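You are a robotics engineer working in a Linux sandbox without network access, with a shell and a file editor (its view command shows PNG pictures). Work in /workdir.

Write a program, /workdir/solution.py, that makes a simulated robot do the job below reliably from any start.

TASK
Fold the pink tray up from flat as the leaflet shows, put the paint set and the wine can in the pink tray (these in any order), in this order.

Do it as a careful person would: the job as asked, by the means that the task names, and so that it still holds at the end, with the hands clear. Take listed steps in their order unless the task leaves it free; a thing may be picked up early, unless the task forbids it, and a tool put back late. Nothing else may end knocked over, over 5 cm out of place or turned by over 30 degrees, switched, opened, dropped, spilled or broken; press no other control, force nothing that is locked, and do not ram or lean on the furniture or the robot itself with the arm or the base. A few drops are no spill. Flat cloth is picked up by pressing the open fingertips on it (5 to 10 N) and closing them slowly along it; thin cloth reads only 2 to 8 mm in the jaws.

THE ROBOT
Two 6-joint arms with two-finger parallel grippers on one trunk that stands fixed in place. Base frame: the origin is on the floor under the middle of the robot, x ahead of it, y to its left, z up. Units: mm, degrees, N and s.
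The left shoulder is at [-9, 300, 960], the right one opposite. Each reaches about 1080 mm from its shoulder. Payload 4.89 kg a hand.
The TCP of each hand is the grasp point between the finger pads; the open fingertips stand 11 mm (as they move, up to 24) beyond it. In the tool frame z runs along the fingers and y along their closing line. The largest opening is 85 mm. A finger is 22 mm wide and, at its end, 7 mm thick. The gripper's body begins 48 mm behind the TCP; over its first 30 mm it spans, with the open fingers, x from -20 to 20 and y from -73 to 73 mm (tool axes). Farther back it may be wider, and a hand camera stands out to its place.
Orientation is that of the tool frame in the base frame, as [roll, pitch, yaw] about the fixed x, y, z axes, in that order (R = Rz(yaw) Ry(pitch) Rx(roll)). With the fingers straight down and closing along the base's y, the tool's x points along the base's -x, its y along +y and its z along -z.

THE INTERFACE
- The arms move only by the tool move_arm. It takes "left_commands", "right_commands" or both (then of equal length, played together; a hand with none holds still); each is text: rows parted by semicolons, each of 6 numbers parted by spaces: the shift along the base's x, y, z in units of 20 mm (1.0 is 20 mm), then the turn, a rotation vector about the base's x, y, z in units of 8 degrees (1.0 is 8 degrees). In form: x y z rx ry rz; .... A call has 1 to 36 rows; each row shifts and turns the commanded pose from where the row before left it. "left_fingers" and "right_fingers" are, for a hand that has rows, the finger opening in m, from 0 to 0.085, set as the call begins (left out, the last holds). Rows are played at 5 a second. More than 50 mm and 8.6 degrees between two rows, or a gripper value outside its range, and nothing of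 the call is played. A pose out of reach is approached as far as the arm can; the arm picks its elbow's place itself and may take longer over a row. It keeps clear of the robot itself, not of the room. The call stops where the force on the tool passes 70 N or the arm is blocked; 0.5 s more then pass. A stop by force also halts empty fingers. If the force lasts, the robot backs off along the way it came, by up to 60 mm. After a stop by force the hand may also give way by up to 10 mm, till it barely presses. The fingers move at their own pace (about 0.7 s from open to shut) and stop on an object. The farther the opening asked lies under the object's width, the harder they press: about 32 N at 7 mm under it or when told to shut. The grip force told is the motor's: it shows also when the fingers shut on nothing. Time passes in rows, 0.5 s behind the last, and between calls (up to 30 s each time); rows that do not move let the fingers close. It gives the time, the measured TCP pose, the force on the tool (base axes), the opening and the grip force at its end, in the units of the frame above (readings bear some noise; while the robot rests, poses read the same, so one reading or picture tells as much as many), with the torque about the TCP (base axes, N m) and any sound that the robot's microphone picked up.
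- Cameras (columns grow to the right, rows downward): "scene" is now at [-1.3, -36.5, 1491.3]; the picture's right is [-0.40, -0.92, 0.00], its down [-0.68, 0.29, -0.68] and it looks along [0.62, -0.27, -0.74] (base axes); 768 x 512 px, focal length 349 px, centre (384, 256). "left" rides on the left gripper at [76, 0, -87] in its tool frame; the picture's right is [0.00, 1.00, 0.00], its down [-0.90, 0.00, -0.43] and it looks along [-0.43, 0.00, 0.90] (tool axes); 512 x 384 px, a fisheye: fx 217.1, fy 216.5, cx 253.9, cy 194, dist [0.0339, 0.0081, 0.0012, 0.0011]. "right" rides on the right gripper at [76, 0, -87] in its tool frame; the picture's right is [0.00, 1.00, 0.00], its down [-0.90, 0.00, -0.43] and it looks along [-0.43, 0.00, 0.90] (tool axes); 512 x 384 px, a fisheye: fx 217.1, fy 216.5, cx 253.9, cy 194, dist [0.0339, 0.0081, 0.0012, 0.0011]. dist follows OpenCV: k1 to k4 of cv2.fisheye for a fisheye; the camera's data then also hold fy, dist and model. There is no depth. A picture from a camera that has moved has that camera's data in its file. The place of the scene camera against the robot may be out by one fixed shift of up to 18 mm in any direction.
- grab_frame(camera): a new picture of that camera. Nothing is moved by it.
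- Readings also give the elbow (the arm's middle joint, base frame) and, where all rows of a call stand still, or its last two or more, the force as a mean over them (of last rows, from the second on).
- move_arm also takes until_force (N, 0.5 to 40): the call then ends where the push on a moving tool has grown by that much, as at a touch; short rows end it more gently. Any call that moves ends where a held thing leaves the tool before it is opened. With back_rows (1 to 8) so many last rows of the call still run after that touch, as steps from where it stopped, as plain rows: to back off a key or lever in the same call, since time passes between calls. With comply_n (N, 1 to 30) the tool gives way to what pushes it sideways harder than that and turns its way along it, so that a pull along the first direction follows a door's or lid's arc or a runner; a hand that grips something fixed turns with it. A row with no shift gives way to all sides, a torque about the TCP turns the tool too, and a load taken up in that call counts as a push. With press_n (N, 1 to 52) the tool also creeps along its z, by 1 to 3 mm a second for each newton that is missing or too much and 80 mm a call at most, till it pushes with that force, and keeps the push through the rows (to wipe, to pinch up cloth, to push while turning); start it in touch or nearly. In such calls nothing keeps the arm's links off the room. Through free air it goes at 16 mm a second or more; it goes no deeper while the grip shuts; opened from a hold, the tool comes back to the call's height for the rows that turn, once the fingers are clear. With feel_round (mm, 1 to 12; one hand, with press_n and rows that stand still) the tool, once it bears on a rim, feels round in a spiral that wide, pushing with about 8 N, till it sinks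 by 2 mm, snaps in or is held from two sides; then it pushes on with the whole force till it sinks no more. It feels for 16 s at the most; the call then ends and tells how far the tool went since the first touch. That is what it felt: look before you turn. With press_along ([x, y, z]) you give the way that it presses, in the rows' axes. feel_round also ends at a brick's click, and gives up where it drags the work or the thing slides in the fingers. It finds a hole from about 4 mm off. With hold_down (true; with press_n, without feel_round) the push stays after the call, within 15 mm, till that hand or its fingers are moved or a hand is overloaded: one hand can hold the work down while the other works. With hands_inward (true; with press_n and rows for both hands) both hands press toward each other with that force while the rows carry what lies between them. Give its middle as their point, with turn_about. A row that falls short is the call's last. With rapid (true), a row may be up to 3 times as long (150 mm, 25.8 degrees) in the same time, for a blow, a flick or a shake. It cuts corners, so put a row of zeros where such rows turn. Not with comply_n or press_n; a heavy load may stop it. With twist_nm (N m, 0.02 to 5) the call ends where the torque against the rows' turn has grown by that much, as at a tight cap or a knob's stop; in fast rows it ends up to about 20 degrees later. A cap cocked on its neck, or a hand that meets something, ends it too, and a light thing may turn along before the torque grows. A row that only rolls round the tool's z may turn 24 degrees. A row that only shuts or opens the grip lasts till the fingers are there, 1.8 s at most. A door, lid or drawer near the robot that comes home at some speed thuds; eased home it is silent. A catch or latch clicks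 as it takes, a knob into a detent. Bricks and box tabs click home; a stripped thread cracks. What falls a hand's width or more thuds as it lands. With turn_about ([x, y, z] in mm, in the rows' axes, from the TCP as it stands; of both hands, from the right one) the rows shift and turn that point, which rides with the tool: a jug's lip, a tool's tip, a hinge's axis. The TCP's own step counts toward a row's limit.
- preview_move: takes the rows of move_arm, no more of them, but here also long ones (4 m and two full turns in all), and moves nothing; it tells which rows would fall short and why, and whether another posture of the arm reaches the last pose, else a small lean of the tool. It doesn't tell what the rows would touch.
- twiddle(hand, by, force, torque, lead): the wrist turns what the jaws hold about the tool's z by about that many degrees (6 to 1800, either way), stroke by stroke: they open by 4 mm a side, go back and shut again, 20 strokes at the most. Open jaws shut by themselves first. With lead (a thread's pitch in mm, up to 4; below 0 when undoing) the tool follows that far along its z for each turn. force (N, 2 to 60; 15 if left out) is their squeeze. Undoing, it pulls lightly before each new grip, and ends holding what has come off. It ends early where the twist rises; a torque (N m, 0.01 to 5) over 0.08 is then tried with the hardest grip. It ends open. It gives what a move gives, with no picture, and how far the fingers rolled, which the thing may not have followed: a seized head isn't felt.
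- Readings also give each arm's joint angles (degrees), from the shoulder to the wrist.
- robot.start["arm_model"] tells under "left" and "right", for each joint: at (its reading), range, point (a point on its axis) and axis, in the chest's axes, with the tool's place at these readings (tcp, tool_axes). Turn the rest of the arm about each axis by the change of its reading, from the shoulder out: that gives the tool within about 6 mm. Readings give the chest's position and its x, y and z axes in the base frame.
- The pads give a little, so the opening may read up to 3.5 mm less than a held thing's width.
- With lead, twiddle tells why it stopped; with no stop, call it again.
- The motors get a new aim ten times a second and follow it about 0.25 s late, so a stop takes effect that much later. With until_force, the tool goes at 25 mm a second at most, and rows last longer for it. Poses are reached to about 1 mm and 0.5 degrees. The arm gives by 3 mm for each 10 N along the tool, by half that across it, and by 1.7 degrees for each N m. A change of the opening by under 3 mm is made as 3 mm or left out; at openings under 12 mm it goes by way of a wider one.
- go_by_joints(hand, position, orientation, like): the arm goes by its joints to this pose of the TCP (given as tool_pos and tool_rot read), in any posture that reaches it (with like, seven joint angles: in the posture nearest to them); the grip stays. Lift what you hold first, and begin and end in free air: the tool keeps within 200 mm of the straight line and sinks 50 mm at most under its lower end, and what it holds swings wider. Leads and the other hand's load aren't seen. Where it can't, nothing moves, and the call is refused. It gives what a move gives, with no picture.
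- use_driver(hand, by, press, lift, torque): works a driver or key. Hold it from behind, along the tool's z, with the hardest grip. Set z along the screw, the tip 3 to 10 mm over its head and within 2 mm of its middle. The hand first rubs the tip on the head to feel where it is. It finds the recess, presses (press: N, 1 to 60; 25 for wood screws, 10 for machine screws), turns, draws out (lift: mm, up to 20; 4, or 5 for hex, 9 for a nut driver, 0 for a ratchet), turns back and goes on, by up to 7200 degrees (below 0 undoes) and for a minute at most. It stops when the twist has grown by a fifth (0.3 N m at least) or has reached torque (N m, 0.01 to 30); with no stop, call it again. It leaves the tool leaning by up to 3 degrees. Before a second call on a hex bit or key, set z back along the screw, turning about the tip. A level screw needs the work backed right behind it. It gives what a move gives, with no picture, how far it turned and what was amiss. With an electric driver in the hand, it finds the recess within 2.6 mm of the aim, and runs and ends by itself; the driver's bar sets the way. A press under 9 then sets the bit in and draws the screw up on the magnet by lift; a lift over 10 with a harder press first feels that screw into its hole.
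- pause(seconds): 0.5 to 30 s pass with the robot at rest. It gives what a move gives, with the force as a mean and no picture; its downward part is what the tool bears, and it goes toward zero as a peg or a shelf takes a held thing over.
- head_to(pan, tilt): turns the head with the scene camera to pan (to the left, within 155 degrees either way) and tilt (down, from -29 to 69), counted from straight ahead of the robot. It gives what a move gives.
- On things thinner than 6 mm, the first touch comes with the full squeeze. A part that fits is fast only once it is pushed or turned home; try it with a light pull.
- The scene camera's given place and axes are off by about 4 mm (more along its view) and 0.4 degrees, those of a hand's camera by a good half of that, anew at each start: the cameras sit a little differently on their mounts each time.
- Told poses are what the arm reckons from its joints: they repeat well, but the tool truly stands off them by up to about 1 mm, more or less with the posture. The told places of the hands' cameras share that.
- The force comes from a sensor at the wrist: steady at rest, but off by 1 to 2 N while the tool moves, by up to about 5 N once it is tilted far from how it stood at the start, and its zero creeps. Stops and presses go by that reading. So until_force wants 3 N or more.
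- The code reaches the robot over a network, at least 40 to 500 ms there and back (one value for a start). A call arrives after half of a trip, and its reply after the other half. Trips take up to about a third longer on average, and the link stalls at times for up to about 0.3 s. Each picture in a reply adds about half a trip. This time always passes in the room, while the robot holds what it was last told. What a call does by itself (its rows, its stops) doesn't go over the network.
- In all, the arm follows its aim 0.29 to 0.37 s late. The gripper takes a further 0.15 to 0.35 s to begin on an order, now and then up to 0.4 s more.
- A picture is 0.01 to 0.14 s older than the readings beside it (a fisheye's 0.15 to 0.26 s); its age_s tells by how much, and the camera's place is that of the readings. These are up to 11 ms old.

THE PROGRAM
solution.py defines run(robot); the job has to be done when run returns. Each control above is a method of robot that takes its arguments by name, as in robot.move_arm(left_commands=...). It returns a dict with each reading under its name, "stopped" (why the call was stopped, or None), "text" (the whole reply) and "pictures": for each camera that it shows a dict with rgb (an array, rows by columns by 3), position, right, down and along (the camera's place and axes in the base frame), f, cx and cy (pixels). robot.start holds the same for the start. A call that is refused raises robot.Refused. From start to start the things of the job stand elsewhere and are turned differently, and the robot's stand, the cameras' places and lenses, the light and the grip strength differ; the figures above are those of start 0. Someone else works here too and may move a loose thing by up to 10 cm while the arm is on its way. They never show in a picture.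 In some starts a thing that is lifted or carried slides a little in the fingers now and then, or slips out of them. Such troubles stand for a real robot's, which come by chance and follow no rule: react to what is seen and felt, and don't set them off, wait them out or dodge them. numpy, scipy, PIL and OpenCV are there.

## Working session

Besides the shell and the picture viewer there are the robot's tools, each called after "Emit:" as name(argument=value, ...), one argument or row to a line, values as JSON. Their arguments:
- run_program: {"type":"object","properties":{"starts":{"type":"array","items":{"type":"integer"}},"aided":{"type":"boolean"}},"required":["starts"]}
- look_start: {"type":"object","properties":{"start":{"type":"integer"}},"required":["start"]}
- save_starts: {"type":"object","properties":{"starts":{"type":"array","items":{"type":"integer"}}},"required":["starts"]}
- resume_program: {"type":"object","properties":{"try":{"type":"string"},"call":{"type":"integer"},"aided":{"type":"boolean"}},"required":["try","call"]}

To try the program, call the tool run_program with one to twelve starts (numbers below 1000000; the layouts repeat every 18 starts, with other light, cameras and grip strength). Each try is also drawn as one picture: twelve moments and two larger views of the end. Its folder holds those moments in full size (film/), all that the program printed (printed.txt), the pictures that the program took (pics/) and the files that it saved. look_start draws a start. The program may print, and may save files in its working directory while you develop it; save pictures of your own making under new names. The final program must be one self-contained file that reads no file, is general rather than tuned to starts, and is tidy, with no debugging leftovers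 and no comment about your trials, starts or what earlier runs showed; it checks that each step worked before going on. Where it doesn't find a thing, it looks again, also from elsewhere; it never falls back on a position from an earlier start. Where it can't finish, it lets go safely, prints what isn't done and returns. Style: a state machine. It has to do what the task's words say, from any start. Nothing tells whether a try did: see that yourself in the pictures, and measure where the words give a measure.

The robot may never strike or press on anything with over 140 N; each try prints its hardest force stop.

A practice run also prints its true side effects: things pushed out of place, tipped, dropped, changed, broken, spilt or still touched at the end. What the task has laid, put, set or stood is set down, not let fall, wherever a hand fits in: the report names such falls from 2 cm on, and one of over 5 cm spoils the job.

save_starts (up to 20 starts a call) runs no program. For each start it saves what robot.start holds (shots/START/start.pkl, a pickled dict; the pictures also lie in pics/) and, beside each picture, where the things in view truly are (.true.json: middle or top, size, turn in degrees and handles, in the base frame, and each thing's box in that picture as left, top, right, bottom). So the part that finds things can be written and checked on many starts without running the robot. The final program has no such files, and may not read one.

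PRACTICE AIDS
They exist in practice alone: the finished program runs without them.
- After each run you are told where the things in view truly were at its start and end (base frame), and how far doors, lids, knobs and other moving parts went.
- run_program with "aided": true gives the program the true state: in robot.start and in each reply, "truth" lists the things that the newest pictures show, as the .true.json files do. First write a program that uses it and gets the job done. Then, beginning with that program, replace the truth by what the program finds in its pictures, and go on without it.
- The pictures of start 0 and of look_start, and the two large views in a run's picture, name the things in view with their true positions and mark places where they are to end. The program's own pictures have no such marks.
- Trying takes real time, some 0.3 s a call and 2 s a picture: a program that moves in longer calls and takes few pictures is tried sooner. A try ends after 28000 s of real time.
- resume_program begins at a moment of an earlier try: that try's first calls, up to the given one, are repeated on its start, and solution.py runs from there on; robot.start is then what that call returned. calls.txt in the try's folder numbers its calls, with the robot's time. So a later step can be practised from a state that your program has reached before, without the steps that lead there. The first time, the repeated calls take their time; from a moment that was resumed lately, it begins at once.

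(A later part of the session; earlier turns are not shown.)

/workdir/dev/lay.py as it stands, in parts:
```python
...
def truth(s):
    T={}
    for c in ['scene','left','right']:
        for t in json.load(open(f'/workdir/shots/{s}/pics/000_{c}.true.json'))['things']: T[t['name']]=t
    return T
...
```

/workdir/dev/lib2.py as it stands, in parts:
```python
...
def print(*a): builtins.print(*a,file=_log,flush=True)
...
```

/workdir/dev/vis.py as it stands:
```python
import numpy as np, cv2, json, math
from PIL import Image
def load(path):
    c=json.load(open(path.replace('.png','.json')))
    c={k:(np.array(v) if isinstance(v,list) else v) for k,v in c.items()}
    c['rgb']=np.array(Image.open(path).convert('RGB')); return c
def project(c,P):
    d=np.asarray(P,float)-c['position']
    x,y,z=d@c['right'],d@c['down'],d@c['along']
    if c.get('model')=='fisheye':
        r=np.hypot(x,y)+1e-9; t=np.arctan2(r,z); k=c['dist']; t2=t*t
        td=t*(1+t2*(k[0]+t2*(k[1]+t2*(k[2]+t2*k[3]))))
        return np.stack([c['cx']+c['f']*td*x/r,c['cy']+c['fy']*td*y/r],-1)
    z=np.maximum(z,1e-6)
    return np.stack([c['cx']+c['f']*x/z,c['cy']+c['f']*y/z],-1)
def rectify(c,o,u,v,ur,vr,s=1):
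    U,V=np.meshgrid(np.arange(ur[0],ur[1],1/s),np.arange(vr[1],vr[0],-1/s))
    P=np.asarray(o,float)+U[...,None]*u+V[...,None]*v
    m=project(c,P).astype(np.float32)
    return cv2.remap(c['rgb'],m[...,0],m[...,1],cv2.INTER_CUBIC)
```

```bash
cd /workdir && cat src/g_load.py; cat dev/build.py dev/wrap.py dev/ed.py dev/t13.py dev/lay.py
```

```text
    def outside_tray(self, point):
        """How far a point lies outside the tray's base; below 0 within it."""
        offset = point - self.tray.middle
        return max(abs(offset @ self.tray.u) - BASE_U, abs(offset @ self.tray.v) - BASE_V)

    def berth(self, along):
        """A place on the tray's floor, this far toward the table's edge from its middle."""
        return self.tray.point(math.copysign(1, self.tray.u @ self.outward) * along, 0, 2 * MID_CARD)

    def leaflet_points(self):
        return leaflet_face(self.leaflet) if self.leaflet else np.zeros((0, 3))

    def make_way_for(self, arm):
        if arm is self.left:
            self.stand_by()
        else:
            self.park_left()

    def take(self, arm, width):
        arm.grip(SHUT)
        if abs(arm.gap - width) > 7:
            arm.grip(OPEN)
            raise Trouble("the fingers did not close on it")
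        arm.carrying = True

    def set_down(self, arm, position):
        """Lower what is held until it stands, near this position of the TCP."""
        arm.move([(position + 24 * Z, None)], speed=60)
        if not arm.probe(position - 14 * Z, 3.5, speed=12):
            raise Trouble("nothing took the weight of the load")
        arm.carrying = False

    def put_in_tray(self, arm, foot, radius, berth, turn):
        """Carry what is held low over the table, then over the wall, and set it down."""
        position, rotation = arm.aim
        final = turned(turn * Z) @ rotation
        goal = berth + turned(turn * Z) @ (position - foot)
        shares = np.linspace(0, 1, 25)[:, None]
        straight = foot + shares * (berth - foot)
        bow = 4 * shares * (1 - shares) * left_of(unit(berth - foot))
        hazards = self.leaflet_points()[::20, :2] if self.leaflet else np.zeros((1, 2))

        def cost(depth):
            room = np.linalg.norm((straight + depth * bow)[3:-3, None, :2] - hazards, axis=2).min()
            return 0.3 * abs(depth) - min(room, radius + 60)

        track = straight + min(range(-60, 61, 20), key=cost) * bow
        low = [point for point in track[1:] if self.outside_tray(point) > radius + 45]
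        way = [(position + 9 * Z, None)] + [(point + position - foot + 9 * Z, None) for point in low[::-4][::-1]]
        arm.move(way + [(np.r_[way[-1][0][:2], goal[2] + 76], None), (goal + 76 * Z, final)], speed=130)
        self.set_down(arm, goal)

    def locate_paint_set(self):
        """Bring a hand over the paint set, looking until two pictures in a row agree."""
        if self.paint_set is None:
            self.search_table()
        if self.paint_set is None:
            raise Trouble("the paint set is not to be seen")
        for height in (150, 105, 105, 105):
            foot, direction = self.paint_set
            arm = self.left if foot[1] > 150 else self.right
            self.make_way_for(arm)
            rotation = arm.easiest(foot, -Z, level(direction))
            arm.fly(arm.rise_to(self.table + height) + [(foot + height * Z, rotation)], OPEN)
            self.paint_set = find_paint_set(arm.view(), np.r_[foot[:2], self.table], 130)
            if self.paint_set is None:
                raise Trouble("the paint set is no longer there")
            if height < 150 and norm(self.paint_set[0] - foot) < 8:
                return arm
        raise Trouble("the paint set does not stay in one place")

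    def paint_set_is_in(self):
        found = find_paint_set(self.top_view, self.tray.middle, 90)
        return bool(found) and self.outside_tray(found[0]) < -15

    def load_paint_set(self):
        tray = self.look()
        if self.paint_set_is_in():
            return State.WINE_CAN
        arm = self.locate_paint_set()
        foot, direction = self.paint_set
        rotation = arm.easiest(foot, -Z, level(direction))
        arm.fly([(foot + 62 * Z, rotation)])
        if arm.probe(foot + 29 * Z, 5):
            raise Trouble("the fingers came down on the paint set")
        self.take(arm, PAINT_SIZE[1])
        berth = self.berth(PAINT_BERTH)
        turn = wrap(bearing(arm.easiest(berth, -Z, tray.v)[:, 0]) - bearing(rotation[:, 0]))
        self.put_in_tray(arm, foot, PAINT_SIZE[0] / 2, berth, turn)
        self.paint_set = (berth, direction + turn)
        arm.grip(PAINT_SIZE[1] + 20)
        arm.move([(arm.aim[0] + 70 * Z, None)])
        return State.PAINT_SET

    def plan_can_grip(self):
        """The arm, the heading and tilt of its fingers, and how far short of the can's axis they stay.

        The can may stand at the very end of an arm's reach, and the leaflet in the left arm's way.
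        """
        face = self.leaflet_points()[::3]
        plans = []
        for arm, tilt, swing, short in itertools.product((self.right, self.left), range(10, 71, 4),
                                                         range(-30, 31, 10), (0, 6, 12, 17, 21)):
            heading = bearing(self.can - arm.base) + swing
            position = self.can + CAN_GRIP * Z - short * level(heading)
            axis = tilted(level(heading), tilt)
            stretch = arm.stretch(position, axis)
            if stretch < 814:
                room = arm.room(position, axis, face)
                cost = (tilt + 2 * short + 0.2 * abs(swing) + max(0, stretch - 790)
                        + 3 * max(0, 35 - room) + 10 * (arm is self.left))
                plans.append((cost, arm, heading, tilt, short))
        if not plans:
            raise Trouble("the can is out of reach")
        return min(plans, key=lambda plan: plan[0])[1:]

    def locate_can(self):
        """Bring a hand before the can, looking until two pictures in a row agree."""
        if self.can is None:
            self.search_table()
        if self.can is None:
            raise Trouble("the can is not to be seen")
        for back, height in ((130, 170), (62, 115), (62, 115), (62, 115)):
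            foot = self.can
            arm, heading, tilt, short = self.plan_can_grip()
            self.make_way_for(arm)
            ahead = level(heading)
            rotation = pointing(tilted(ahead, tilt if back < 130 else max(tilt - 15, 25)), -ahead)
            place = arm.within_reach(foot - back * ahead + height * Z, rotation[:, 2])
            arm.fly(arm.rise_to(place[2]) + [(place, rotation)], OPEN)
            self.can = find_can(arm.view(), np.r_[foot[:2], self.table], 130)
            if self.can is None:
                raise Trouble("the can is no longer there")
            if back < 130 and norm(self.can - foot) < 8:
                return arm, ahead, tilt, short
        raise Trouble("the can does not stay in one place")

    def can_is_in(self):
        return self.can_was_put and can_top_shows(self.top_view, self.berth(CAN_BERTH))

    def load_can(self):
        self.look()
        if self.can_is_in():
            return State.CHECK
        arm, ahead, tilt, short = self.locate_can()
        foot = self.can
        position = foot + CAN_GRIP * Z - short * ahead
        arm.move([(position - 45 * ahead + 12 * Z, None), (position, None)], speed=50)
        self.take(arm, 2 * CAN_RADIUS)
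        if tilt <= 42 and short <= 6:
            berth, face = self.berth(CAN_BERTH), self.leaflet_points()

            def cost(turn):
                axis = turned(turn * Z) @ arm.aim[1][:, 2]
                return (abs(wrap(bearing(axis) - bearing(berth - arm.base))) * 0.2
                        - min(arm.room(berth + CAN_GRIP * Z, axis, face), 50))

            self.put_in_tray(arm, foot, CAN_RADIUS, berth, min(range(-70, 71, 10), key=cost))
            self.can, self.can_was_put = berth, True
        else:
            draw = 80 * level(bearing(self.right.base - foot))
            arm.move([(position - 5 * ahead + 3 * Z, None), (position + draw + 3 * Z, None)], speed=40)
            arm.probe(position + draw - 10 * Z, 3.5, speed=10)
            arm.carrying = False
            self.can = foot + draw
        arm.grip(OPEN)
        back = arm.aim[0] - 55 * arm.aim[1][:, 2]
        arm.move([(back, None), (back + 50 * Z, None)])
        return State.WINE_CAN

    def search_table(self):
        """With both hands out of the way, look the table over anew."""
        self.park_left()
        self.stand_by()
        self.spot_things([self.scene_view(), self.right.view()], 650)

    def check(self):
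        """With the hands clear, both things must still be in the tray."""
        self.look()
        if not self.paint_set_is_in():
            return State.PAINT_SET
        return State.DONE if self.can_is_in() else State.WINE_CAN


def run(robot):
    Job(robot).run()
import sys, glob, base64, argparse
p=argparse.ArgumentParser()
p.add_argument('--pure',action='store_true'); p.add_argument('--stop',default=''); p.add_argument('--resume',nargs=2); p.add_argument('--troubles',type=int,default=4); p.add_argument('--hook')
a=p.parse_args()
src=''.join(open(f).read() for f in sorted(glob.glob('/workdir/src/*.py')))
open('/workdir/dev/sol.py','w').write(src)
if not a.pure:
    res=None
    if a.resume: res=(int(a.resume[1]),base64.b64encode(open('/workdir/runs/%s/state_%03d.pkl'%(a.resume[0],int(a.resume[1])),'rb').read()).decode())
    src+=open('/workdir/dev/wrap.py').read()+f"STOP_AT={a.stop.split(',')!r}\nRESUME={res!r}\nMAX_TROUBLES={a.troubles}\n"
    if a.hook: src+=open(a.hook).read()
compile(src,'solution.py','exec')
open('/workdir/solution.py','w').write(src)


# ================================================================ practice wrapper
import pickle as _pk, traceback as _tb, time as _time, base64 as _b64
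_log = open("log.txt", "w")
def _L(*a): print(*a, file=_log, flush=True)
def _r(v, n=0): return np.round(np.asarray(v, float), n).tolist()
class _Proxy:
    def __init__(s, robot):
        s.r = robot; s.start = dict(robot.start); s.Refused = robot.Refused; s.truth = {}; s.n = 0; s.clock = 0; s.seen = {}
        s.note(s.start)
    def note(s, rep):
        for t in rep.get('truth', []) or []:
            if t['name'] in ('paint set', 'wine can', 'leaflet') and t['name'] in s.truth and norm(np.subtract(t['centre'], s.truth[t['name']]['centre'])) > 2:
                _L('      TRUTH moved', t['name'], s.truth[t['name']]['centre'], '->', t['centre'], 'yaw', t['yaw'], 'tilt', t['tilt'])
            s.truth[t['name']] = t
    def __getattr__(s, name):
        f = getattr(s.r, name)
        def g(**k):
            s.n += 1
            try: rep = f(**k)
            except s.Refused as e:
                _L('   #%d' % s.n, name, 'REFUSED', e); raise
            s.clock = rep.get('clock', s.clock)
            who = [fr.name for fr in _tb.extract_stack()[:-1] if fr.name not in ('call', 'play', 'run', '<module>', 'w', 'g', '<lambda>')][-3:]
            h = 'left' if 'left_commands' in k or k.get('camera') == 'left' else 'right'
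            rows = k.get(h + '_commands', '').count(';') + 1 if name == 'move_arm' else ''
            if h + '_tool_pos' in rep and name != 'grab_frame':
                _L('   #%d t%.0f' % (s.n, s.clock), '/'.join(who), h[0], rows, _r(rep[h + '_tool_pos'], 1), _r(rep[h + '_tool_rot']), 'F', _r(rep[h + '_ft_force']), 'g', rep[h + '_finger_gap'], 'j6 %.0f' % rep[h + '_joint angles'][6], rep.get('heard') or '', ('STOP ' + rep['stopped'][:150]) if rep.get('stopped') else '')
            else: _L('   #%d t%.0f' % (s.n, s.clock), '/'.join(who), name, k.get('camera', ''))
            s.note(rep)
            return rep
        return g
_KEEP = ['scene_mount', 'tray', 'edge', 'leaflet', 'paint_set', 'can', 'in_doubt', 'folds', 'latched']
def _dump(job):
    d = {}
    for k, v in vars(job).items():
        if k in ('link', 'left', 'right', 'top_view', 'looked_at_call'): continue
        d[k] = ('Tray', v.state) if isinstance(v, Tray) else ('Line', v.point, v.direction) if isinstance(v, Line) else ('View',) if isinstance(v, View) else ('', v)
    d['_mount'] = job.right.mount
    d['_start'] = {k: job.link.robot.start[k] for k in ('arm_model', 'chest position')}
    return d
def _true_state(P, tray):
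    T = P.truth
    if 'pink tray' not in T: return None
    t = T['pink tray']; st = np.zeros(16); st[:3] = t['centre']; st[3] = tray.state[3] + wrap(t['yaw'] - tray.state[3], 180)
    flip = -1 if abs(wrap(t['yaw'] - st[3])) > 90 else 1
    now = lambda n: T.get('pink tray ' + n, {}).get('now', np.nan)
    for sn, side in (('front', -1), ('back', 1)):
        st[WALL[side * flip]] = now(sn + ' wall')
        for en, end in (('left', -1), ('right', 1)): st[EAR[end * flip, side * flip]] = now(f'{en} {sn} ear')
    for en, end in (('left', -1), ('right', 1)): st[END[end * flip]] = [now(f'{en} {p}') for p in ('outer wall', 'wall top', 'inner wall')]
    return st
def _patch(P):
    def wrap_state(name):
        f = getattr(Job, name)
        def w(self):
            _L('STATE', name, 'after call', P.n, 't%.0f' % P.clock)
            _pk.dump((name, _dump(self)), open('state_%03d.pkl' % P.n, 'wb'))
            if name in STOP_AT: return State.DONE
            try: return f(self)
            except Trouble as e:
                _L('TROUBLE', e); P.troubles = getattr(P.__dict__, 'x', 0) + P.__dict__.get('troubles', 0) + 1
                if P.troubles > MAX_TROUBLES: raise SystemExit
                raise
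        setattr(Job, name, w)
    for n in ['survey', 'slide', 'walls', 'ears', 'end_walls', 'set_back', 'load_paint_set', 'load_can', 'check']: wrap_state(n)
    def after(name, report, owner=Job):
        f = getattr(owner, name) if owner else globals()[name]
        def w(*a, **k):
            t0 = _time.process_time(); out = f(*a, **k); report(out, _time.process_time() - t0, *a); return out
        setattr(owner, name, w) if owner else globals().__setitem__(name, w)
    def rep_tray(out, dt, self, *a):
        if out is None: _L('  READ none'); return
        _L('  READ %.1fs' % dt, _r(out.state[:4], 1), [int(round(x)) for x in out.state[4:]])
        st = _true_state(P, out)
        if st is not None: _L('  TRUE     ', _r(st[:4], 1), [int(round(x)) if x == x else None for x in st[4:]])
    after('read_tray', rep_tray)
    after('fit_tray', lambda out, dt, *a: _L('      fit match %.2f' % out[1]), None)
    tr = lambda n: (P.truth[n]['centre'], P.truth[n]['yaw']) if n in P.truth else None
    after('find_can', lambda out, dt, *a: _L('  CAN %.1fs' % dt, None if out is None else _r(out), 'true', tr('wine can')), None)
    after('find_paint_set', lambda out, dt, *a: _L('  PAINT %.1fs' % dt, None if out is None else (_r(out[0]), out[1]), 'true', tr('paint set')), None)
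    after('find_table_edge', lambda out, dt, *a: _L('  EDGE %.1fs' % dt, None if out is None else (_r(out.point), out.direction)), None)
    after('find_leaflet', lambda out, dt, *a: _L('  LEAFLET %.1fs' % dt, None if out is None else (_r(out.at(0, 96)), out.direction), 'true', tr('leaflet')), None)
    after('can_top_shows', lambda out, dt, *a: _L('  CANTOP', out), None)
    after('feel_table', lambda out, dt, *a: _L('  TABLE %.1f' % out))
    after('station', lambda out, dt, self: _L('  STATION', _r(out), 'inset %.0f' % self.edge.offset(out)))
    after('plan_push', lambda out, dt, self: _L('  PUSH %.1fs' % dt, _r(out[0][-1].state[:4]), 'clear %.0f' % self.clearance(out[0][1:])))
    after('plan_can_grip', lambda out, dt, self: _L('  CANGRIP %.1fs' % dt, out[0].name, _r(out[1:])))
def run(robot):
    P = _Proxy(robot)
    first = State.SURVEY
    if RESUME:
        name, d = _pk.loads(_b64.b64decode(RESUME[1])); P.n = RESUME[0]
        for k, v in d.pop('_start').items(): P.start.setdefault(k, v)
    _patch(P)
    job = Job(P)
    if RESUME:
        job.right.mount[:] = d.pop('_mount')
        for k, v in d.items():
            if v[0] != 'View': setattr(job, k, Tray(v[1]) if v[0] == 'Tray' else Line(v[1], v[2]) if v[0] == 'Line' else v[1])
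        to = {'survey': State.SURVEY, 'slide': State.SLIDE, 'walls': State.WALLS, 'ears': State.EARS, 'end_walls': State.END_WALLS, 'set_back': State.SET_BACK, 'load_paint_set': State.PAINT_SET, 'load_can': State.WINE_CAN, 'check': State.CHECK}[name]
        job.survey = lambda: to
    try: HOOK(job, P)
    except SystemExit: _L('ABORTED')
    except Exception: _L(_tb.format_exc()); print(_tb.format_exc()[-600:])
    _L('END t%.0f' % P.clock)
def HOOK(job, P): job.run()
def sub(f,a,b):
    f='/workdir/src/'+f
    s=open(f).read(); assert s.count(a)==1,(f,a,s.count(a)); open(f,'w').write(s.replace(a,b))
def between(f,a,b,new):
    f='/workdir/src/'+f
    s=open(f).read(); assert s.count(a)==1,(f,a,s.count(a)); i=s.index(a); j=s.index(b,i+1) if b else len(s); open(f,'w').write(s[:i]+new+s[j:])
from sol import *
import pickle,re,sys
class R: pass
def mk(s):
    r=R(); r.start=pickle.load(open(f'/workdir/shots/{s}/start.pkl','rb')); return Job(r)
def true_leaflet(s):
    from lay import truth
    t=truth(s)['leaflet']; return Line(np.r_[t['centre'][:2],740]-96.5*left_of(level(t['yaw'])),t['yaw'])
if __name__=='__main__':
  for s in (4,11,3,7):
    j=mk(s); face=leaflet_face(true_leaflet(s)); prev=None
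    for l in open(f'/workdir/runs/030_start{s}/log.txt'):
        m=re.match(r'\s+#(\d+) t\d+ (\S+) l \d+ (\[.*?\]) (\[.*?\])',l)
        if m and int(m[1])>200:
            p=np.array(eval(m[3])); Rm=Rotation.from_euler('xyz',eval(m[4]),degrees=True).as_matrix()
            mid=min(j.left.room(prev[0]+(p-prev[0])*k,unit(prev[1]+(Rm[:,2]-prev[1])*k),face) for k in np.linspace(0,1,11)) if prev else 0
            print(s,m[1],m[2][-25:],round(j.left.room(p,Rm[:,2],face)),round(mid),end=' | '); prev=(p,Rm[:,2])
    print()
from vis import *
import pickle
def truth(s):
    T={}
    for c in ['scene','left','right']:
        for t in json.load(open(f'/workdir/shots/{s}/pics/000_{c}.true.json'))['things']: T[t['name']]=t
    return T
if __name__=='__main__':
    S=0.3; W=int(1100*S);H=int(1150*S)
    M=np.zeros((H*3,W*6,3),np.uint8)
    for s in range(18):
        c=load(f'../shots/{s}/pics/000_scene.png'); T=truth(s)
        im=rectify(c,[0,0,740],np.array([0,-1,0]),np.array([1,0,0]),(-450,650),(100,1250),S)[:H,:W].copy()
        px=lambda p:(int((450-p[1])*S),int((1250-p[0])*S))
        for n in ['leaflet','paint set','wine can']:
            if n in T:
                t=T[n];a=math.radians(t['yaw']);u=np.array([math.cos(a),math.sin(a)]);v=np.array([-u[1],u[0]]);cc=np.array(t['centre'][:2])
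                cv2.polylines(im,[np.array([px(cc+i*u*t['size'][0]/2+j*v*t['size'][1]/2) for i,j in [(1,1),(1,-1),(-1,-1),(-1,1)]])],True,(255,255,0))
        cv2.circle(im,px([60,-420]),int(925*S),(0,255,0));cv2.circle(im,px([60,420]),int(925*S),(0,255,255))
        cv2.putText(im,str(s),(5,20),0,0.7,(255,0,0),2)
        M[s//6*H:s//6*H+H,s%6*W:s%6*W+W]=im
    Image.fromarray(M).save('/tmp/a.png')
```

```bash
cd /workdir/dev && python lay.py && python - <<'E'
from lay import *
for s in range(18):
    T=truth(s)
    print(s,[(n,[round(x) for x in T[n]['centre'][:2]],round(T[n]['yaw'])) for n in ['pink tray','leaflet','paint set','wine can'] if n in T], [n for n in T if not n.startswith('pink') and n not in ['leaflet','paint set','wine can']])
E
grep -h "EDGE\|PUSH\|STATION" ../runs/030_start8/log.txt ../runs/030_start6/log.txt; ls ../runs | tail -20
```

```text
0 [('pink tray', [683, -288], 122), ('paint set', [457, -98], -148), ('wine can', [930, -568], 149)] []
1 [('pink tray', [777, -123], 144), ('leaflet', [955, 161], -27), ('paint set', [634, 263], -80), ('wine can', [1057, -383], 116)] []
2 [('pink tray', [657, -210], -31), ('leaflet', [590, 170], 8), ('paint set', [380, -258], 45), ('wine can', [980, -186], -60)] []
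3 [('pink tray', [691, 52], -170), ('leaflet', [662, 384], -10), ('paint set', [321, 7], -48), ('wine can', [1030, 123], 111)] []
4 [('pink tray', [696, -11], 163), ('leaflet', [674, 272], -2), ('paint set', [368, -4], 134), ('wine can', [999, 54], 112)] []
5 [('pink tray', [637, 0], -177), ('leaflet', [612, 318], -2), ('paint set', [333, -28], -162), ('wine can', [1004, -59], -161)] []
6 [('pink tray', [746, -159], 33), ('leaflet', [626, 177], -14), ('paint set', [391, -169], 42), ('wine can', [1006, -242], -49)] []
7 [('pink tray', [740, -53], 16), ('leaflet', [719, 323], -10), ('paint set', [463, 25], -116), ('wine can', [1033, 113], 91)] []
8 [('pink tray', [762, 10], 27), ('leaflet', [593, 283], 9), ('paint set', [417, -28], -59), ('wine can', [1033, 124], -49)] []
9 [('pink tray', [726, -87], 138), ('leaflet', [596, 242], -15), ('paint set', [420, -127], 87), ('wine can', [921, 97], -111)] []
10 [('pink tray', [726, -65], -14), ('leaflet', [750, 212], -4), ('paint set', [321, -33], 71), ('wine can', [1024, -93], -33)] []
11 [('pink tray', [659, -28], 0), ('leaflet', [594, 277], -21), ('paint set', [327, 30], -171), ('wine can', [1050, 64], -9)] []
12 [('pink tray', [738, -155], 7), ('leaflet', [632, 161], -7), ('paint set', [402, -222], 20), ('wine can', [1041, -147], 113)] []
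13 [('pink tray', [586, -61], -146), ('leaflet', [790, 228], -2), ('paint set', [316, -24], -41), ('wine can', [1018, -12], 153)] []
14 [('pink tray', [664, -141], -5), ('leaflet', [722, 179], -17), ('paint set', [390, -216], 73), ('wine can', [1076, -131], -112)] []
15 [('pink tray', [685, 20], -19), ('leaflet', [568, 357], -10), ('paint set', [326, 104], -114), ('wine can', [1004, -70], -94)] []
16 [('pink tray', [695, -141], -157), ('leaflet', [733, 178], 1), ('paint set', [405, -14], 29), ('wine can', [1041, 35], 67)] []
17 [('pink tray', [680, 31], -42), ('leaflet', [730, 354], -13), ('paint set', [393, -11], -48), ('wine can', [994, -19], 103)] []
  EDGE 1.6s ([763.0, -146.0, 741.0], np.float64(0.0))
  STATION [763.0, -84.0, 741.0] inset 62
  PUSH 0.9s [793.0, -84.0, 741.0, 0.0] clear 31
  STATION [763.0, -84.0, 741.0] inset 62
  PUSH 0.8s [793.0, -84.0, 741.0, -0.0] clear 30
  STATION [763.0, -84.0, 741.0] inset 62
  PUSH 0.7s [793.0, -84.0, 741.0, 0.0] clear 31
  STATION [763.0, -84.0, 741.0] inset 62
  PUSH 0.9s [793.0, -84.0, 741.0, 0.0] clear 30
  STATION [763.0, -84.0, 741.0] inset 62
  PUSH 0.8s [793.0, -84.0, 741.0, 0.0] clear 30
  EDGE 1.3s ([746.0, -347.0, 741.0], np.float64(0.0))
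  STATION [672.0, -285.0, 741.0] inset 62
  PUSH 0.7s [767.0, -285.0, 741.0, 16.0] clear -22
  STATION [670.0, -285.0, 741.0] inset 62
  PUSH 0.9s [800.0, -293.0, 741.0, 16.0] clear -48
023_start41
024_start41
025_start41
027_start33
028_start5
029_start0
029_start2
029_start5
030_start1
030_start11
030_start13
030_start14
030_start16
030_start17
030_start3
030_start4
030_start6
030_start7
030_start8
030_start9
```

View /tmp/a.png

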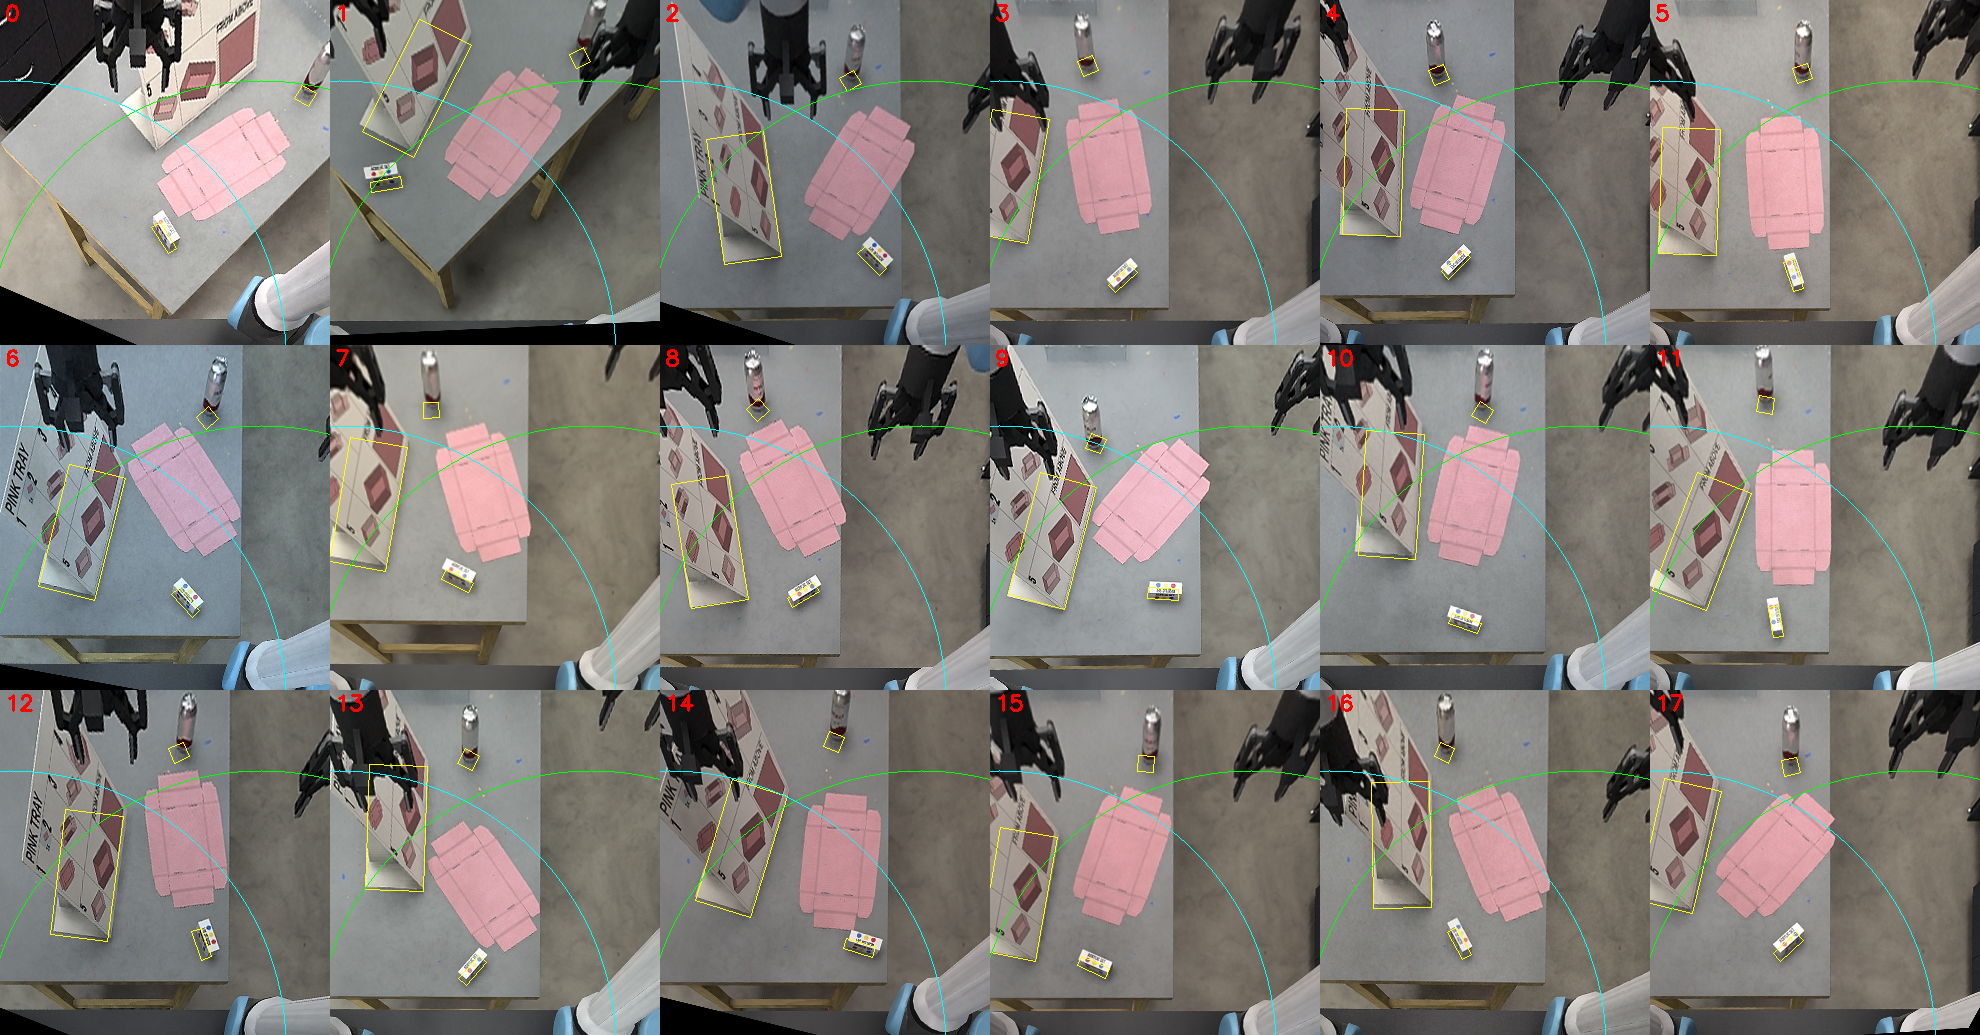

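```bash
cd /workdir/dev && for f in e1 e2 e3 e4; do echo "== $f"; head -c 1800 $f.py; done; ls ../runs; for r in ../runs/00[1-4]*; do echo $r; head -c 1200 $r/printed.txt; done
```

```text
== e1
def run(robot):
    b=Bot(robot)
    print(robot.start.keys()); print(robot.start['truth'])
    T=b.truth['pink tray']; c=np.array(T['centre']); a=math.radians(T['yaw'])
    d=b.go('left',b.p('left')+[-150,150,100]); print(d['text']); print(d.keys(), d['pictures'].keys())
    for dx,h in [(0,300),(-120,190),(120,190)]:
        p,R=tool_for_cam(c+[dx-40,0,h],[0.15,0,-1],[0,1,0])
        d=b.go('right',p,R); b.show('right'); print(p)
        b.pic('right')
    b.pic('scene')
    b.go('right',[600,-50,1050],frame([0,0,-1],[0,1,0]))
    for dx in [-90,90]:
        p,R=tool_for_cam(np.array([674+dx,272,873])+230*np.array([0,-0.81,0.59]),[0,0.81,-0.59],[-1,0,0])
        d=b.go('right',p,R); b.show('right'); print(p)
        b.pic('right')
    print(d['text'])
== e2
def run(robot):
    b=Bot(robot); T=Tray(b)
    b.go('left',b.p('left')+[0,0,60],gap=0)
    RL=frame_x(-Z,-T.u)
    b.go('left',T.P(0,45,320),RL)
    b.go('left',T.P(0,45,35),RL); b.show('left')
    d=b.go('left',T.P(0,45,15),RL,mm=3,until_force=5); b.show('left','touch')
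    d=b.play({'left':[np.zeros(6)]*5},press_n=20,hold_down=True,press_along=[0,0,-1]); b.show('left','hold')
    RR=frame_x(-Z,-T.v)
    b.go('right',T.P(0,-140,100),RR,gap=0); b.show('right')
    b.go('right',T.P(0,-140,30),RR); b.show('right')
    d=b.go('right',T.P(0,-140,15),RR,mm=2,until_force=4); b.show('right','touch')
    z0=T.loc(b.p('right'))[2]
    b.go('right',T.P(0,-140,z0+0.3),RR); b.show('right','up')
    d=b.go('right',T.P(0,-128,z0+0.3),RR,mm=0.6,until_force=3); b.show('right','edge')
    d=b.play({'right':[np.zeros(6)]*5},press_n=5,press_along=list(T.v)); b.show('right','press'); print(T.loc(b.p('right')))
    b.hinges()
    for k in range(3):
        d=b.play({'right':[np.array([0,0,0.05,0,0,0])]*6},press_n=5,press_along=list(T.v)); b.show('right','press'); print(T.loc(b.p('right')))
        b.hinges()
    b.pic('right'); b.pic('scene'); b.hinges()
    for v,z in [(-125,40),(-115,40),(-105,45),(-95,50),(-85,55)]:
        b.go('right',T.P(0,v,z),RR,mm=3); b.show('right',v); b.hinges()
    b.pic('right'); b.pic('scene')
    b.go('right',T.P(0,-140,55),RR,mm=5); b.show('right'); b.hinges()
    b.note(robot.pause(seconds=5)); b.hinges()
    b.note(robot.pause(seconds=20)); b.hinges()
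    b.pic('right'); b.pic('scene'); b.hinges()
== e3
def run(robot):
    b=Bot(robot); T=Tray(b)
    b.go('left',b.p('left')+[0,0,60],gap=0)
    RL=frame_x(T.D(sd(15),0,-cd(15)),-T.u)
    b.go('left',T.P(-80,45,320),RL)
    b.go('left',T.P(-80,45,35),RL)
    d=b.go('left',T.P(-80,45,15),RL,mm=3,until_force=5)
    d=b.play({'left':[np.zeros(6)]*5},press_n=25,hold_down=True,press_along=[0,0,-1]); b.show('left','hold')
    def loc(tag): print(tag,T.loc(b.p('right')),np.round(T.M.T@b.F('right'),1),'Bw',b.truth['pink tray back wall']['now'])
    for tilt,F in [(3,5),(8,5),(3,10)]:
        print('tilt',tilt,F)
        RR=frame(T.D(0,sd(tilt),-cd(tilt)),T.v)
        off=42.5*cd(tilt)-11*sd(tilt)
        u=60
        b.go('right',T.P(u,-130+off,100),RR,gap=85)
        b.go('right',T.P(u,-130+off,25),RR)
        d=b.go('right',T.P(u,-130+off,5),RR,mm=2,until_force=4); loc('touch')
        z0=T.loc(b.p('right'))[2]
        d=b.go('right',T.P(u,-118+off,z0+0.1),RR,mm=0.6,until_force=3); loc('edge')
        d=b.play({'right':[np.zeros(6)]*5},press_n=F,press_along=list(T.v)); loc('press')
        b.pic('right')
        for k in range(3):
            d=b.play({'right':[np.array([0,0,0.05,0,0,0])]*(2+k*2)},press_n=F,press_along=list(T.v)); loc('up')
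        b.pic('right')
        b.go('right',b.p('right')-T.v*10,RR,mm=3); loc('back')
        b.go('right',b.p('right')+Z*50,RR)
        b.go('right',T.P(u,-115,100),RR,gap=0)
        b.go('right',T.P(u,-115,40),RR)
        b.go('right',T.P(u,-115,15),RR,mm=3,until_force=5); loc('flat')
        b.go('right',T.P(u,-115,100),RR); loc('off')
== e4
def run(robot):
    b=Bot(robot); T=Tray(b)
    b.go('left',b.p('left')+[0,0,60],gap=0)
    RL=frame_x(T.D(sd(15),0,-cd(15)),-T.u)
    b.go('left',T.P(-80,45,320),RL)
    b.go('left',T.P(-80,45,35),RL)
    d=b.go('left',T.P(-80,45,15),RL,mm=3,until_force=5)
    d=b.play({'left':[np.zeros(6)]*5},press_n=30,hold_down=True,press_along=[0,0,-1]); b.show('left','hold')
    def loc(tag): print(tag,T.loc(b.p('right')),np.round(T.M.T@b.F('right'),1),'Bw',b.truth['pink tray back wall']['now'])
    for tilt,F in [(0,10),(0,4),(-10,8)]:
        print('tilt',tilt,F)
        RR=frame_x(T.D(0,sd(tilt),-cd(tilt)),-T.v)
        off=-24*sd(tilt)
        u=10
        b.go('right',T.P(u,-138+off,100),RR,gap=0)
        for rep in range(3):
            b.go('right',T.P(u,-138+off,31),RR)
            d=b.go('right',T.P(u,-138+off,15),RR,mm=2,until_force=4); loc('touch')
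            z0=T.loc(b.p('right'))[2]
            d=b.go('right',T.P(u,-128+off,z0+0.1),RR,mm=0.6,until_force=3); loc('edge')
            d=b.play({'right':[np.zeros(6)]*5},press_n=F,press_along=list(T.v)); loc('press')
            d=b.play({'right':[np.array([0,0,0.025,0,0,0])]*8},press_n=F,press_along=list(T.v)); loc('up')
            b.go('right',T.P(u,-138+off,T.loc(b.p('right'))[2]),RR,mm=3); loc('back')
        b.go('right',b.p('right')+Z*50,RR)
        b.go('right',T.P(u,-115,100),RR,gap=0)
        b.go('right',T.P(u,-115,40),RR)
        b.go('right',T.P(u,-115,15),RR,mm=3,until_force=5); loc('flat')
        b.go('right',T.P(u,-115,100),RR); loc('off')
002_start4
003_start5
004_start5
005_start5
006_start5
007_start5
008_start5
009_start5
010_start5
011_start5
012_start5
013_start5
014_start5
015_start5
016_start5
017_start5
018_start23
018_start5
019_start23
020_start23
022_start23
022_start41
022_start5
022_start59
023_start41
024_start41
025_start41
027_start33
028_start5
029_start0
029_start2
029_start5
030_start1
030_start11
030_start13
030_start14
030_start16
030_start17
030_start3
030_start4
030_start6
030_start7
030_start8
030_start9
../runs/002_start4
dict_keys(['stopped', 'text', 'clock', 'left_tool_pos', 'left_tool_rot', 'left_ft_force', 'left_moment', 'left_finger_gap', 'left_finger_force', 'left_joint angles', 'left_elbow', 'right_tool_pos', 'right_tool_rot', 'right_ft_force', 'right_moment', 'right_finger_gap', 'right_finger_force', 'right_joint angles', 'right_elbow', 'chest position', 'chest axes', 'head pan, tilt', 'truth', 'pictures', 'arm_model'])
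[{'name': 'pink tray', 'centre': [696.0, -11.0, 741.0], 'size': [221.0, 142.0, 2.0], 'yaw': 163.0, 'tilt': 0, 'foot_top_z': [740.0, 742.0]}, {'name': 'paint set', 'centre': [368.0, -4.0, 758.0], 'size': [102.0, 35.0, 36.0], 'yaw': 134.0, 'tilt': 0, 'foot_top_z': [740.0, 776.0]}, {'name': 'pink tray inside', 'top': [694.0, -15.0, 742.0], 'size': [182.0, 116.0], 'yaw': 163.0}, {'name': 'wine can', 'centre': [999.0, 54.0, 787.0], 'size': [53.0, 53.0, 95.0], 'yaw': 112.0, 'tilt': 0, 'foot_top_z': [740.0, 835.0]}, {'name': 'leaflet', 'centre': [674.0, 272.0, 873.0], 'size': [420.0, 193.0, 265.0], 'yaw': -2.0, 'tilt': 0, 'foot_top_z': [740.0, 1005.0]}, {'name': 'pink tray right front ear', 'centre': [589.0, 121.0, 741.0], 'handles': [[562.0, 125.0, 741.0]], 'moves': 'turns', 'axis'../runs/003_start5
../runs/004_start5
```

```bash
cd /workdir/dev && grep -n -i "drag" *.py | grep -v sol.py | head -20; for f in e5 e6 e7 e8 e9; do echo "== $f"; head -c 1500 $f.py; done; ls ../runs/008_start5; head -c 1500 ../runs/008_start5/log.txt
```

```text
e11.py:4:    def drag(name,R,gap,F,d,turn=0,n=6):
e11.py:13:    drag('closed',R,0,6,[0,-40,0])
e11.py:14:    drag('closed',R,0,14,[0,40,0])
e11.py:15:    drag('open',R,85,6,[0,-40,0])
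e11.py:16:    drag('open',R,85,14,[0,40,0])
e11.py:17:    drag('open',R,85,8,[0,0,0],20)
e11.py:18:    drag('g20',R,20,6,[0,-40,0])
e11.py:19:    drag('g60',R,60,6,[0,40,0],0,2)
e11.py:20:    drag('g60',R,60,6,[0,0,0],-20)
== e5
def run(robot):
    b=Bot(robot); T=Tray(b)
    b.go('left',b.p('left')+[0,0,60],gap=85)
    RL=frame_x(-Z,T.v)
    b.go('left',T.P(0,58,320),RL)
    b.go('left',T.P(0,58,25),RL)
    d=b.go('left',T.P(0,58,5),RL,mm=3,until_force=5)
    d=b.play({'left':[np.zeros(6)]*5},press_n=20,hold_down=True,press_along=[0,0,-1]); b.show('left','hold')
    def loc(tag): print(tag,b.last['clock'],T.loc(b.p('right')),np.round(T.M.T@b.F('right'),1),b.last.get('right_mean force'),'Bw',b.truth['pink tray back wall']['now'])
    RR=frame_x(-Z,-T.v)
    u=0;F=4
    b.go('right',T.P(u,-138,100),RR,gap=0)
    for rep in range(2):
        b.go('right',T.P(u,-138,29),RR)
        d=b.go('right',T.P(u,-138,15),RR,mm=2,until_force=4); loc('touch')
        z0=T.loc(b.p('right'))[2]
        b.go('right',T.P(u,-135,z0+0.2),RR,mm=1)
        d=b.play({'right':[np.zeros(6)]*8},press_n=F,press_along=list(T.v)); loc('press')
        d=b.play({'right':[np.array([0,0,0.025,0,0,0])]*(4 if rep==0 else 12)},press_n=F,press_along=list(T.v)); loc('up')
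        if rep==0: b.go('right',T.P(u,-138,T.loc(b.p('right'))[2]),RR,mm=3); loc('back')
    a0=7
    for a1 in [20,35,50]:
        A=np.linspace(a0,a1,8); rows=[np.r_[T.D(0,52.3*(cd(x)-cd(y)),52.3*(sd(y)-sd(x))*0.9)/20,0,0,0] for x,y in zip(A,A[1:])]; a0=a1
        d=b.play({'right':rows},press_n=3,press_along=list(T.v)); loc('arc%d'%a1)
    b.pic('right'); b.pic('scene')
    def relax(z):
        b.note(robot.pause(seconds=1)); loc('  held')
        b.go('right',T.P(u== e6
def run(robot):
    b=Bot(robot); T=Tray(b)
    def loc(tag): print(tag,b.last['clock'],T.loc(b.p('right')),np.round(T.M.T@b.F('right'),1),'Bw',b.truth['pink tray back wall']['now'])
    np.set_printoptions(suppress=True)
    RR=frame_x(-Z,-T.v)
    u=0;F=4
    b.go('right',T.P(u,-138,100),RR,gap=0)
    for rep in range(5):
        b.go('right',T.P(u,-138,29),RR)
        d=b.go('right',T.P(u,-138,15),RR,mm=2,until_force=4); loc('touch')
        z0=T.loc(b.p('right'))[2]
        b.go('right',T.P(u,-135,z0+0.2),RR,mm=1)
        d=b.play({'right':[np.zeros(6)]*8},press_n=F,press_along=list(T.v)); loc('press')
        d=b.play({'right':[np.array([0,0,0.025,0,0,0])]*12},press_n=F,press_along=list(T.v)); loc('up')
        if b.F('right')@T.v<-2: break
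        b.go('right',T.P(u,-138,T.loc(b.p('right'))[2]),RR,mm=3); loc('back')
    a0=7
    for a1 in [20,35,50]:
        A=np.linspace(a0,a1,8); rows=[np.r_[T.D(0,52.3*(cd(x)-cd(y)),52.3*(sd(y)-sd(x))*0.9)/20,0,0,0] for x,y in zip(A,A[1:])]; a0=a1
        d=b.play({'right':rows},press_n=3,press_along=list(T.v)); loc('arc%d'%a1)
    b.pic('right'); b.pic('scene')
    def relax(z):
        b.note(robot.pause(seconds=1)); loc('  held')
        b.go('right',T.P(u,T.loc(b.p('right'))[1]-3,z),RR,mm=8)
        b.go('right',T.P(u,-138,z),RR,mm=8); loc('  free')
        b.note(robot.pause(seconds=4)); loc('  +4s')
    relax(58)
    b.go('right',T.P(u,-138,27),RR,mm=8)
    b.go('right',T.P(u,-110,33),RR,mm=3); loc('in')
    b.go('right',T.P(u,-== e7
def run(robot):
    b=Bot(robot); T=Tray(b)
    def st(): return '%s %s Bw %s'%(T.loc(b.p('right')),np.round(T.M.T@b.F('right'),1),b.truth['pink tray back wall']['now'])
    def loc(tag): print(tag,st())
    def flat():
        RR=frame_x(-Z,-T.v)
        b.go('right',T.P(0,-140,70),RR,gap=0);b.go('right',T.P(0,-138,45),RR)
    u=0
    def stroke(name,RR,v0,zt,F,gap,n=3,dz=1.5):
        print(name,F)
        b.go('right',T.P(u,v0-5,zt+25),RR,gap=gap)
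        for rep in range(n):
            b.go('right',T.P(u,v0-5,zt+4),RR)
            d=b.go('right',T.P(u,v0-5,zt-8),RR,mm=2,until_force=4)
            z0=T.loc(b.p('right'))[2]
            b.go('right',T.P(u,v0-1.5,z0+0.1),RR,mm=1)
            d=b.play({'right':[np.zeros(6)]*8},press_n=F,press_along=list(T.v)); s=st()
            d=b.play({'right':[np.array([0,0,dz/20,0,0,0])]*int(9/dz)},press_n=F,press_along=list(T.v)); print('  ',s,'->',st())
            b.go('right',T.P(u,v0-8,T.loc(b.p('right'))[2]),RR,mm=3)
        loc('  free')
    stroke('side',frame_x(-Z,-T.v),-133,24,10,0)
    stroke('corner',frame_x(-Z,T.D(sd(30),-cd(30),0)),-136,24,8,0,2)
    stroke('back',frame_x(-Z,-T.u),-130,24,8,0,2)
    b.go('right',T.P(u,-140,70))
    t=1.5
    stroke('pad',frame(T.D(0,sd(t),-cd(t)),T.v),-123.3+42.3,12,8,85,3)
    b.pic('right')
== e8
def run(robot):
    b=Bot(robot); T=Tray(b)
    def loc(tag): print(tag,b.last['clock'],T.loc(b.p('right')),np.round(T.M.T@b.F('right'),1),'Bw',b.truth['pink tray back wall']['now'],b.truth['pink tray']['centre'],b.truth['pink tray']['tilt'])
    RR=frame_x(-Z,-T.v); u=0
    loc('start')
    a0=10
    for a1,F in [(20,9),(30,7),(45,5),(60,4)]:
        A=np.linspace(a0,a1,6); rows=[np.r_[T.D(0,52.3*(cd(x)-cd(y)),52.3*(sd(y)-sd(x))*0.9)/20,0,0,0] for x,y in zip(A,A[1:])]; a0=a1
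        d=b.play({'right':rows},press_n=F,press_along=list(T.v)); loc('arc%d'%a1)
    b.pic('right'); b.pic('scene')
    def relax(z):
        b.note(robot.pause(seconds=1)); loc('  held')
        b.go('right',T.P(u,T.loc(b.p('right'))[1]-3,z),RR,mm=8)
        b.go('right',T.P(u,-105,z),RR,mm=4)
        b.go('right',T.P(u,-138,35),RR,mm=3); loc('  free')
        b.note(robot.pause(seconds=4)); loc('  +4s')
    b.go('right',T.P(u,-95,55),RR,mm=2); loc('..')
    b.go('right',T.P(u,-83,55),RR,mm=2); loc('90')
    relax(55)
    b.go('right',T.P(u,-83,58),RR,mm=4)
    b.go('right',T.P(u,-70,58),RR,mm=3); loc('110')
    relax(58)
    b.go('right',T.P(u,-83,58),RR,mm=4)
    b.go('right',T.P(u,-55,55),RR,mm=3); loc('130')
    b.pic('right'); b.pic('scene')
    relax(58)
    b.go('right',T.P(u,-83,58),RR,mm=4)
    b.go('right',T.P(u,-55,55),RR,mm=3)
    b.go('right',T.P(u,-45,40),RR,mm=3); loc('150')
    relax(58)
    b.note(robot.pause(seconds=30)); loc('  +30s')
    b.note(robot.pause(seconds=30)); loc('  +30s'== e9
def run(robot):
    b=Bot(robot); T=Tray(b)
    b.go('left',b.p('left')+[0,0,80])
    C=np.array([645,-70,740.])
    slide(b,'right',T.c,C,-3,T.u)
    b.go('right',[600,-260,860]); b.pic('scene'); T=Tray(b)
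    hold(b,'left',T.c,frame_x(-Z,T.v))
    def loc(tag): print(tag,b.last['clock'],T.loc(b.p('right')+24*b.R('right')[:,2]),np.round(T.M.T@b.F('right'),1),'Bw',b.truth['pink tray back wall']['now'],b.truth['pink tray']['centre'],b.truth['pink tray']['tilt'])
    zt=T.D(0,sd(45),-cd(45)); R=frame_x(zt,-T.u)
    tip=lambda v,z:(T.P(0,v,z)-24*zt,R)
    b.path('right',[tip(-150,40),tip(-145,-18),tip(-110,-18)],gap=0); loc('under')
    def arc(a,r=38):  # upper tip corner on the wall's underside
        return tip(-71-r*cd(a)-0.75*sd(a)-7*cd(45),0.75+r*sd(a)-0.75*cd(a)-7*sd(45))
    a0=-15
    for a1 in [30,60,90,105,115,125]:
        b.path('right',[arc(a) for a in np.arange(a0,a1+1,5)],mm=6); loc('arc%d'%a1)
        b.note(robot.pause(seconds=1)); loc('   held')
        a0=max(a1-40,-15)
        b.path('right',[arc(a) for a in np.arange(a1,a0-1,-5)],mm=6); loc('   free')
        b.note(robot.pause(seconds=5)); loc('   +5')
    b.note(robot.pause(seconds=30)); loc('   +30')
    b.note(robot.pause(seconds=30)); loc('   +30')
    b.pic('right'); b.pic('scene'); b.pic('left')
calls.txt
film
film.png
log.txt
pics
printed.txt
solution.py
   STOP stopped in row 5 (right hand): the force on the tool changed by as muc
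touch 176.6 [  -1.  -138.1   23.9] [-0.3  0.3  0.5] Bw 1.0
press 181.0 [   0.4 -133.3   24.1] [ 0.4 -3.3 -0.1] Bw 0.2
up 184.3 [   0.5 -129.7   30.7] [ 0.1 -0.2  0.2] Bw 1.2
back 185.9 [   0.3 -138.    30.5] [ 0.1 -0.1 -0.2] Bw 1.2
   STOP stopped in row 5 (right hand): the force on the tool changed by as muc
touch 188.8 [  -0.2 -138.    24. ] [-0.2 -0.2  0.2] Bw 1.2
press 193.0 [   0.2 -133.4   24.2] [ 0.4 -2.7  0. ] Bw 0.4
up 196.3 [   0.3 -130.4   30.5] [-0.3 -0.2  0. ] Bw 1.1
back 197.9 [   0.2 -138.    30.6] [ 0.1 -0.1 -0.3] Bw 1.1
   STOP stopped in row 5 (right hand): the force on the tool changed by as muc
touch 200.8 [  -0.2 -138.2   23.9] [ 0.1 -0.   0.4] Bw 1.1
press 205.2 [   0.  -133.2   24.2] [ 0.4 -3.4  0.3] Bw 0.2
up 208.6 [  -0.3 -130.4   30.2] [-0.2 -0.5 -0.3] Bw 1.2
back 210.2 [   0.7 -137.7   30.3] [-0.4  0.1  0.1] Bw 1.2
   STOP stopped in row 6 (right hand): the force on the tool changed by as muc
touch 213.2 [  -0.  -137.7   24.3] [-0.5 -0.5  0.2] Bw 1.2
press 217.4 [   0.5 -132.9   24.3] [-0.7 -5.7  0.1] Bw 1.1
up 220.7 [   0.2 -131.3   30.1] [ 0.1 -0.  -0.3] Bw 1.1
back 222.5 [   0.6 -138.    30.2] [ 0.1 -0.  -0.3] Bw 1.1
   STOP stopped in row 5 (right hand): the force on the tool changed by as muc
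touch 225.4 [  -0.  -137.8   23.9] [-0.2 -0.4  0.4] Bw 1.1
press 229.6 [   0.2 -132.9   24.3] [ 0.1 -3.4  0.4] Bw 1.0
up 232.9 [   0.2 -130.2   30.7] [-0.1 -0.6  0.2] Bw 1.2
bac
```

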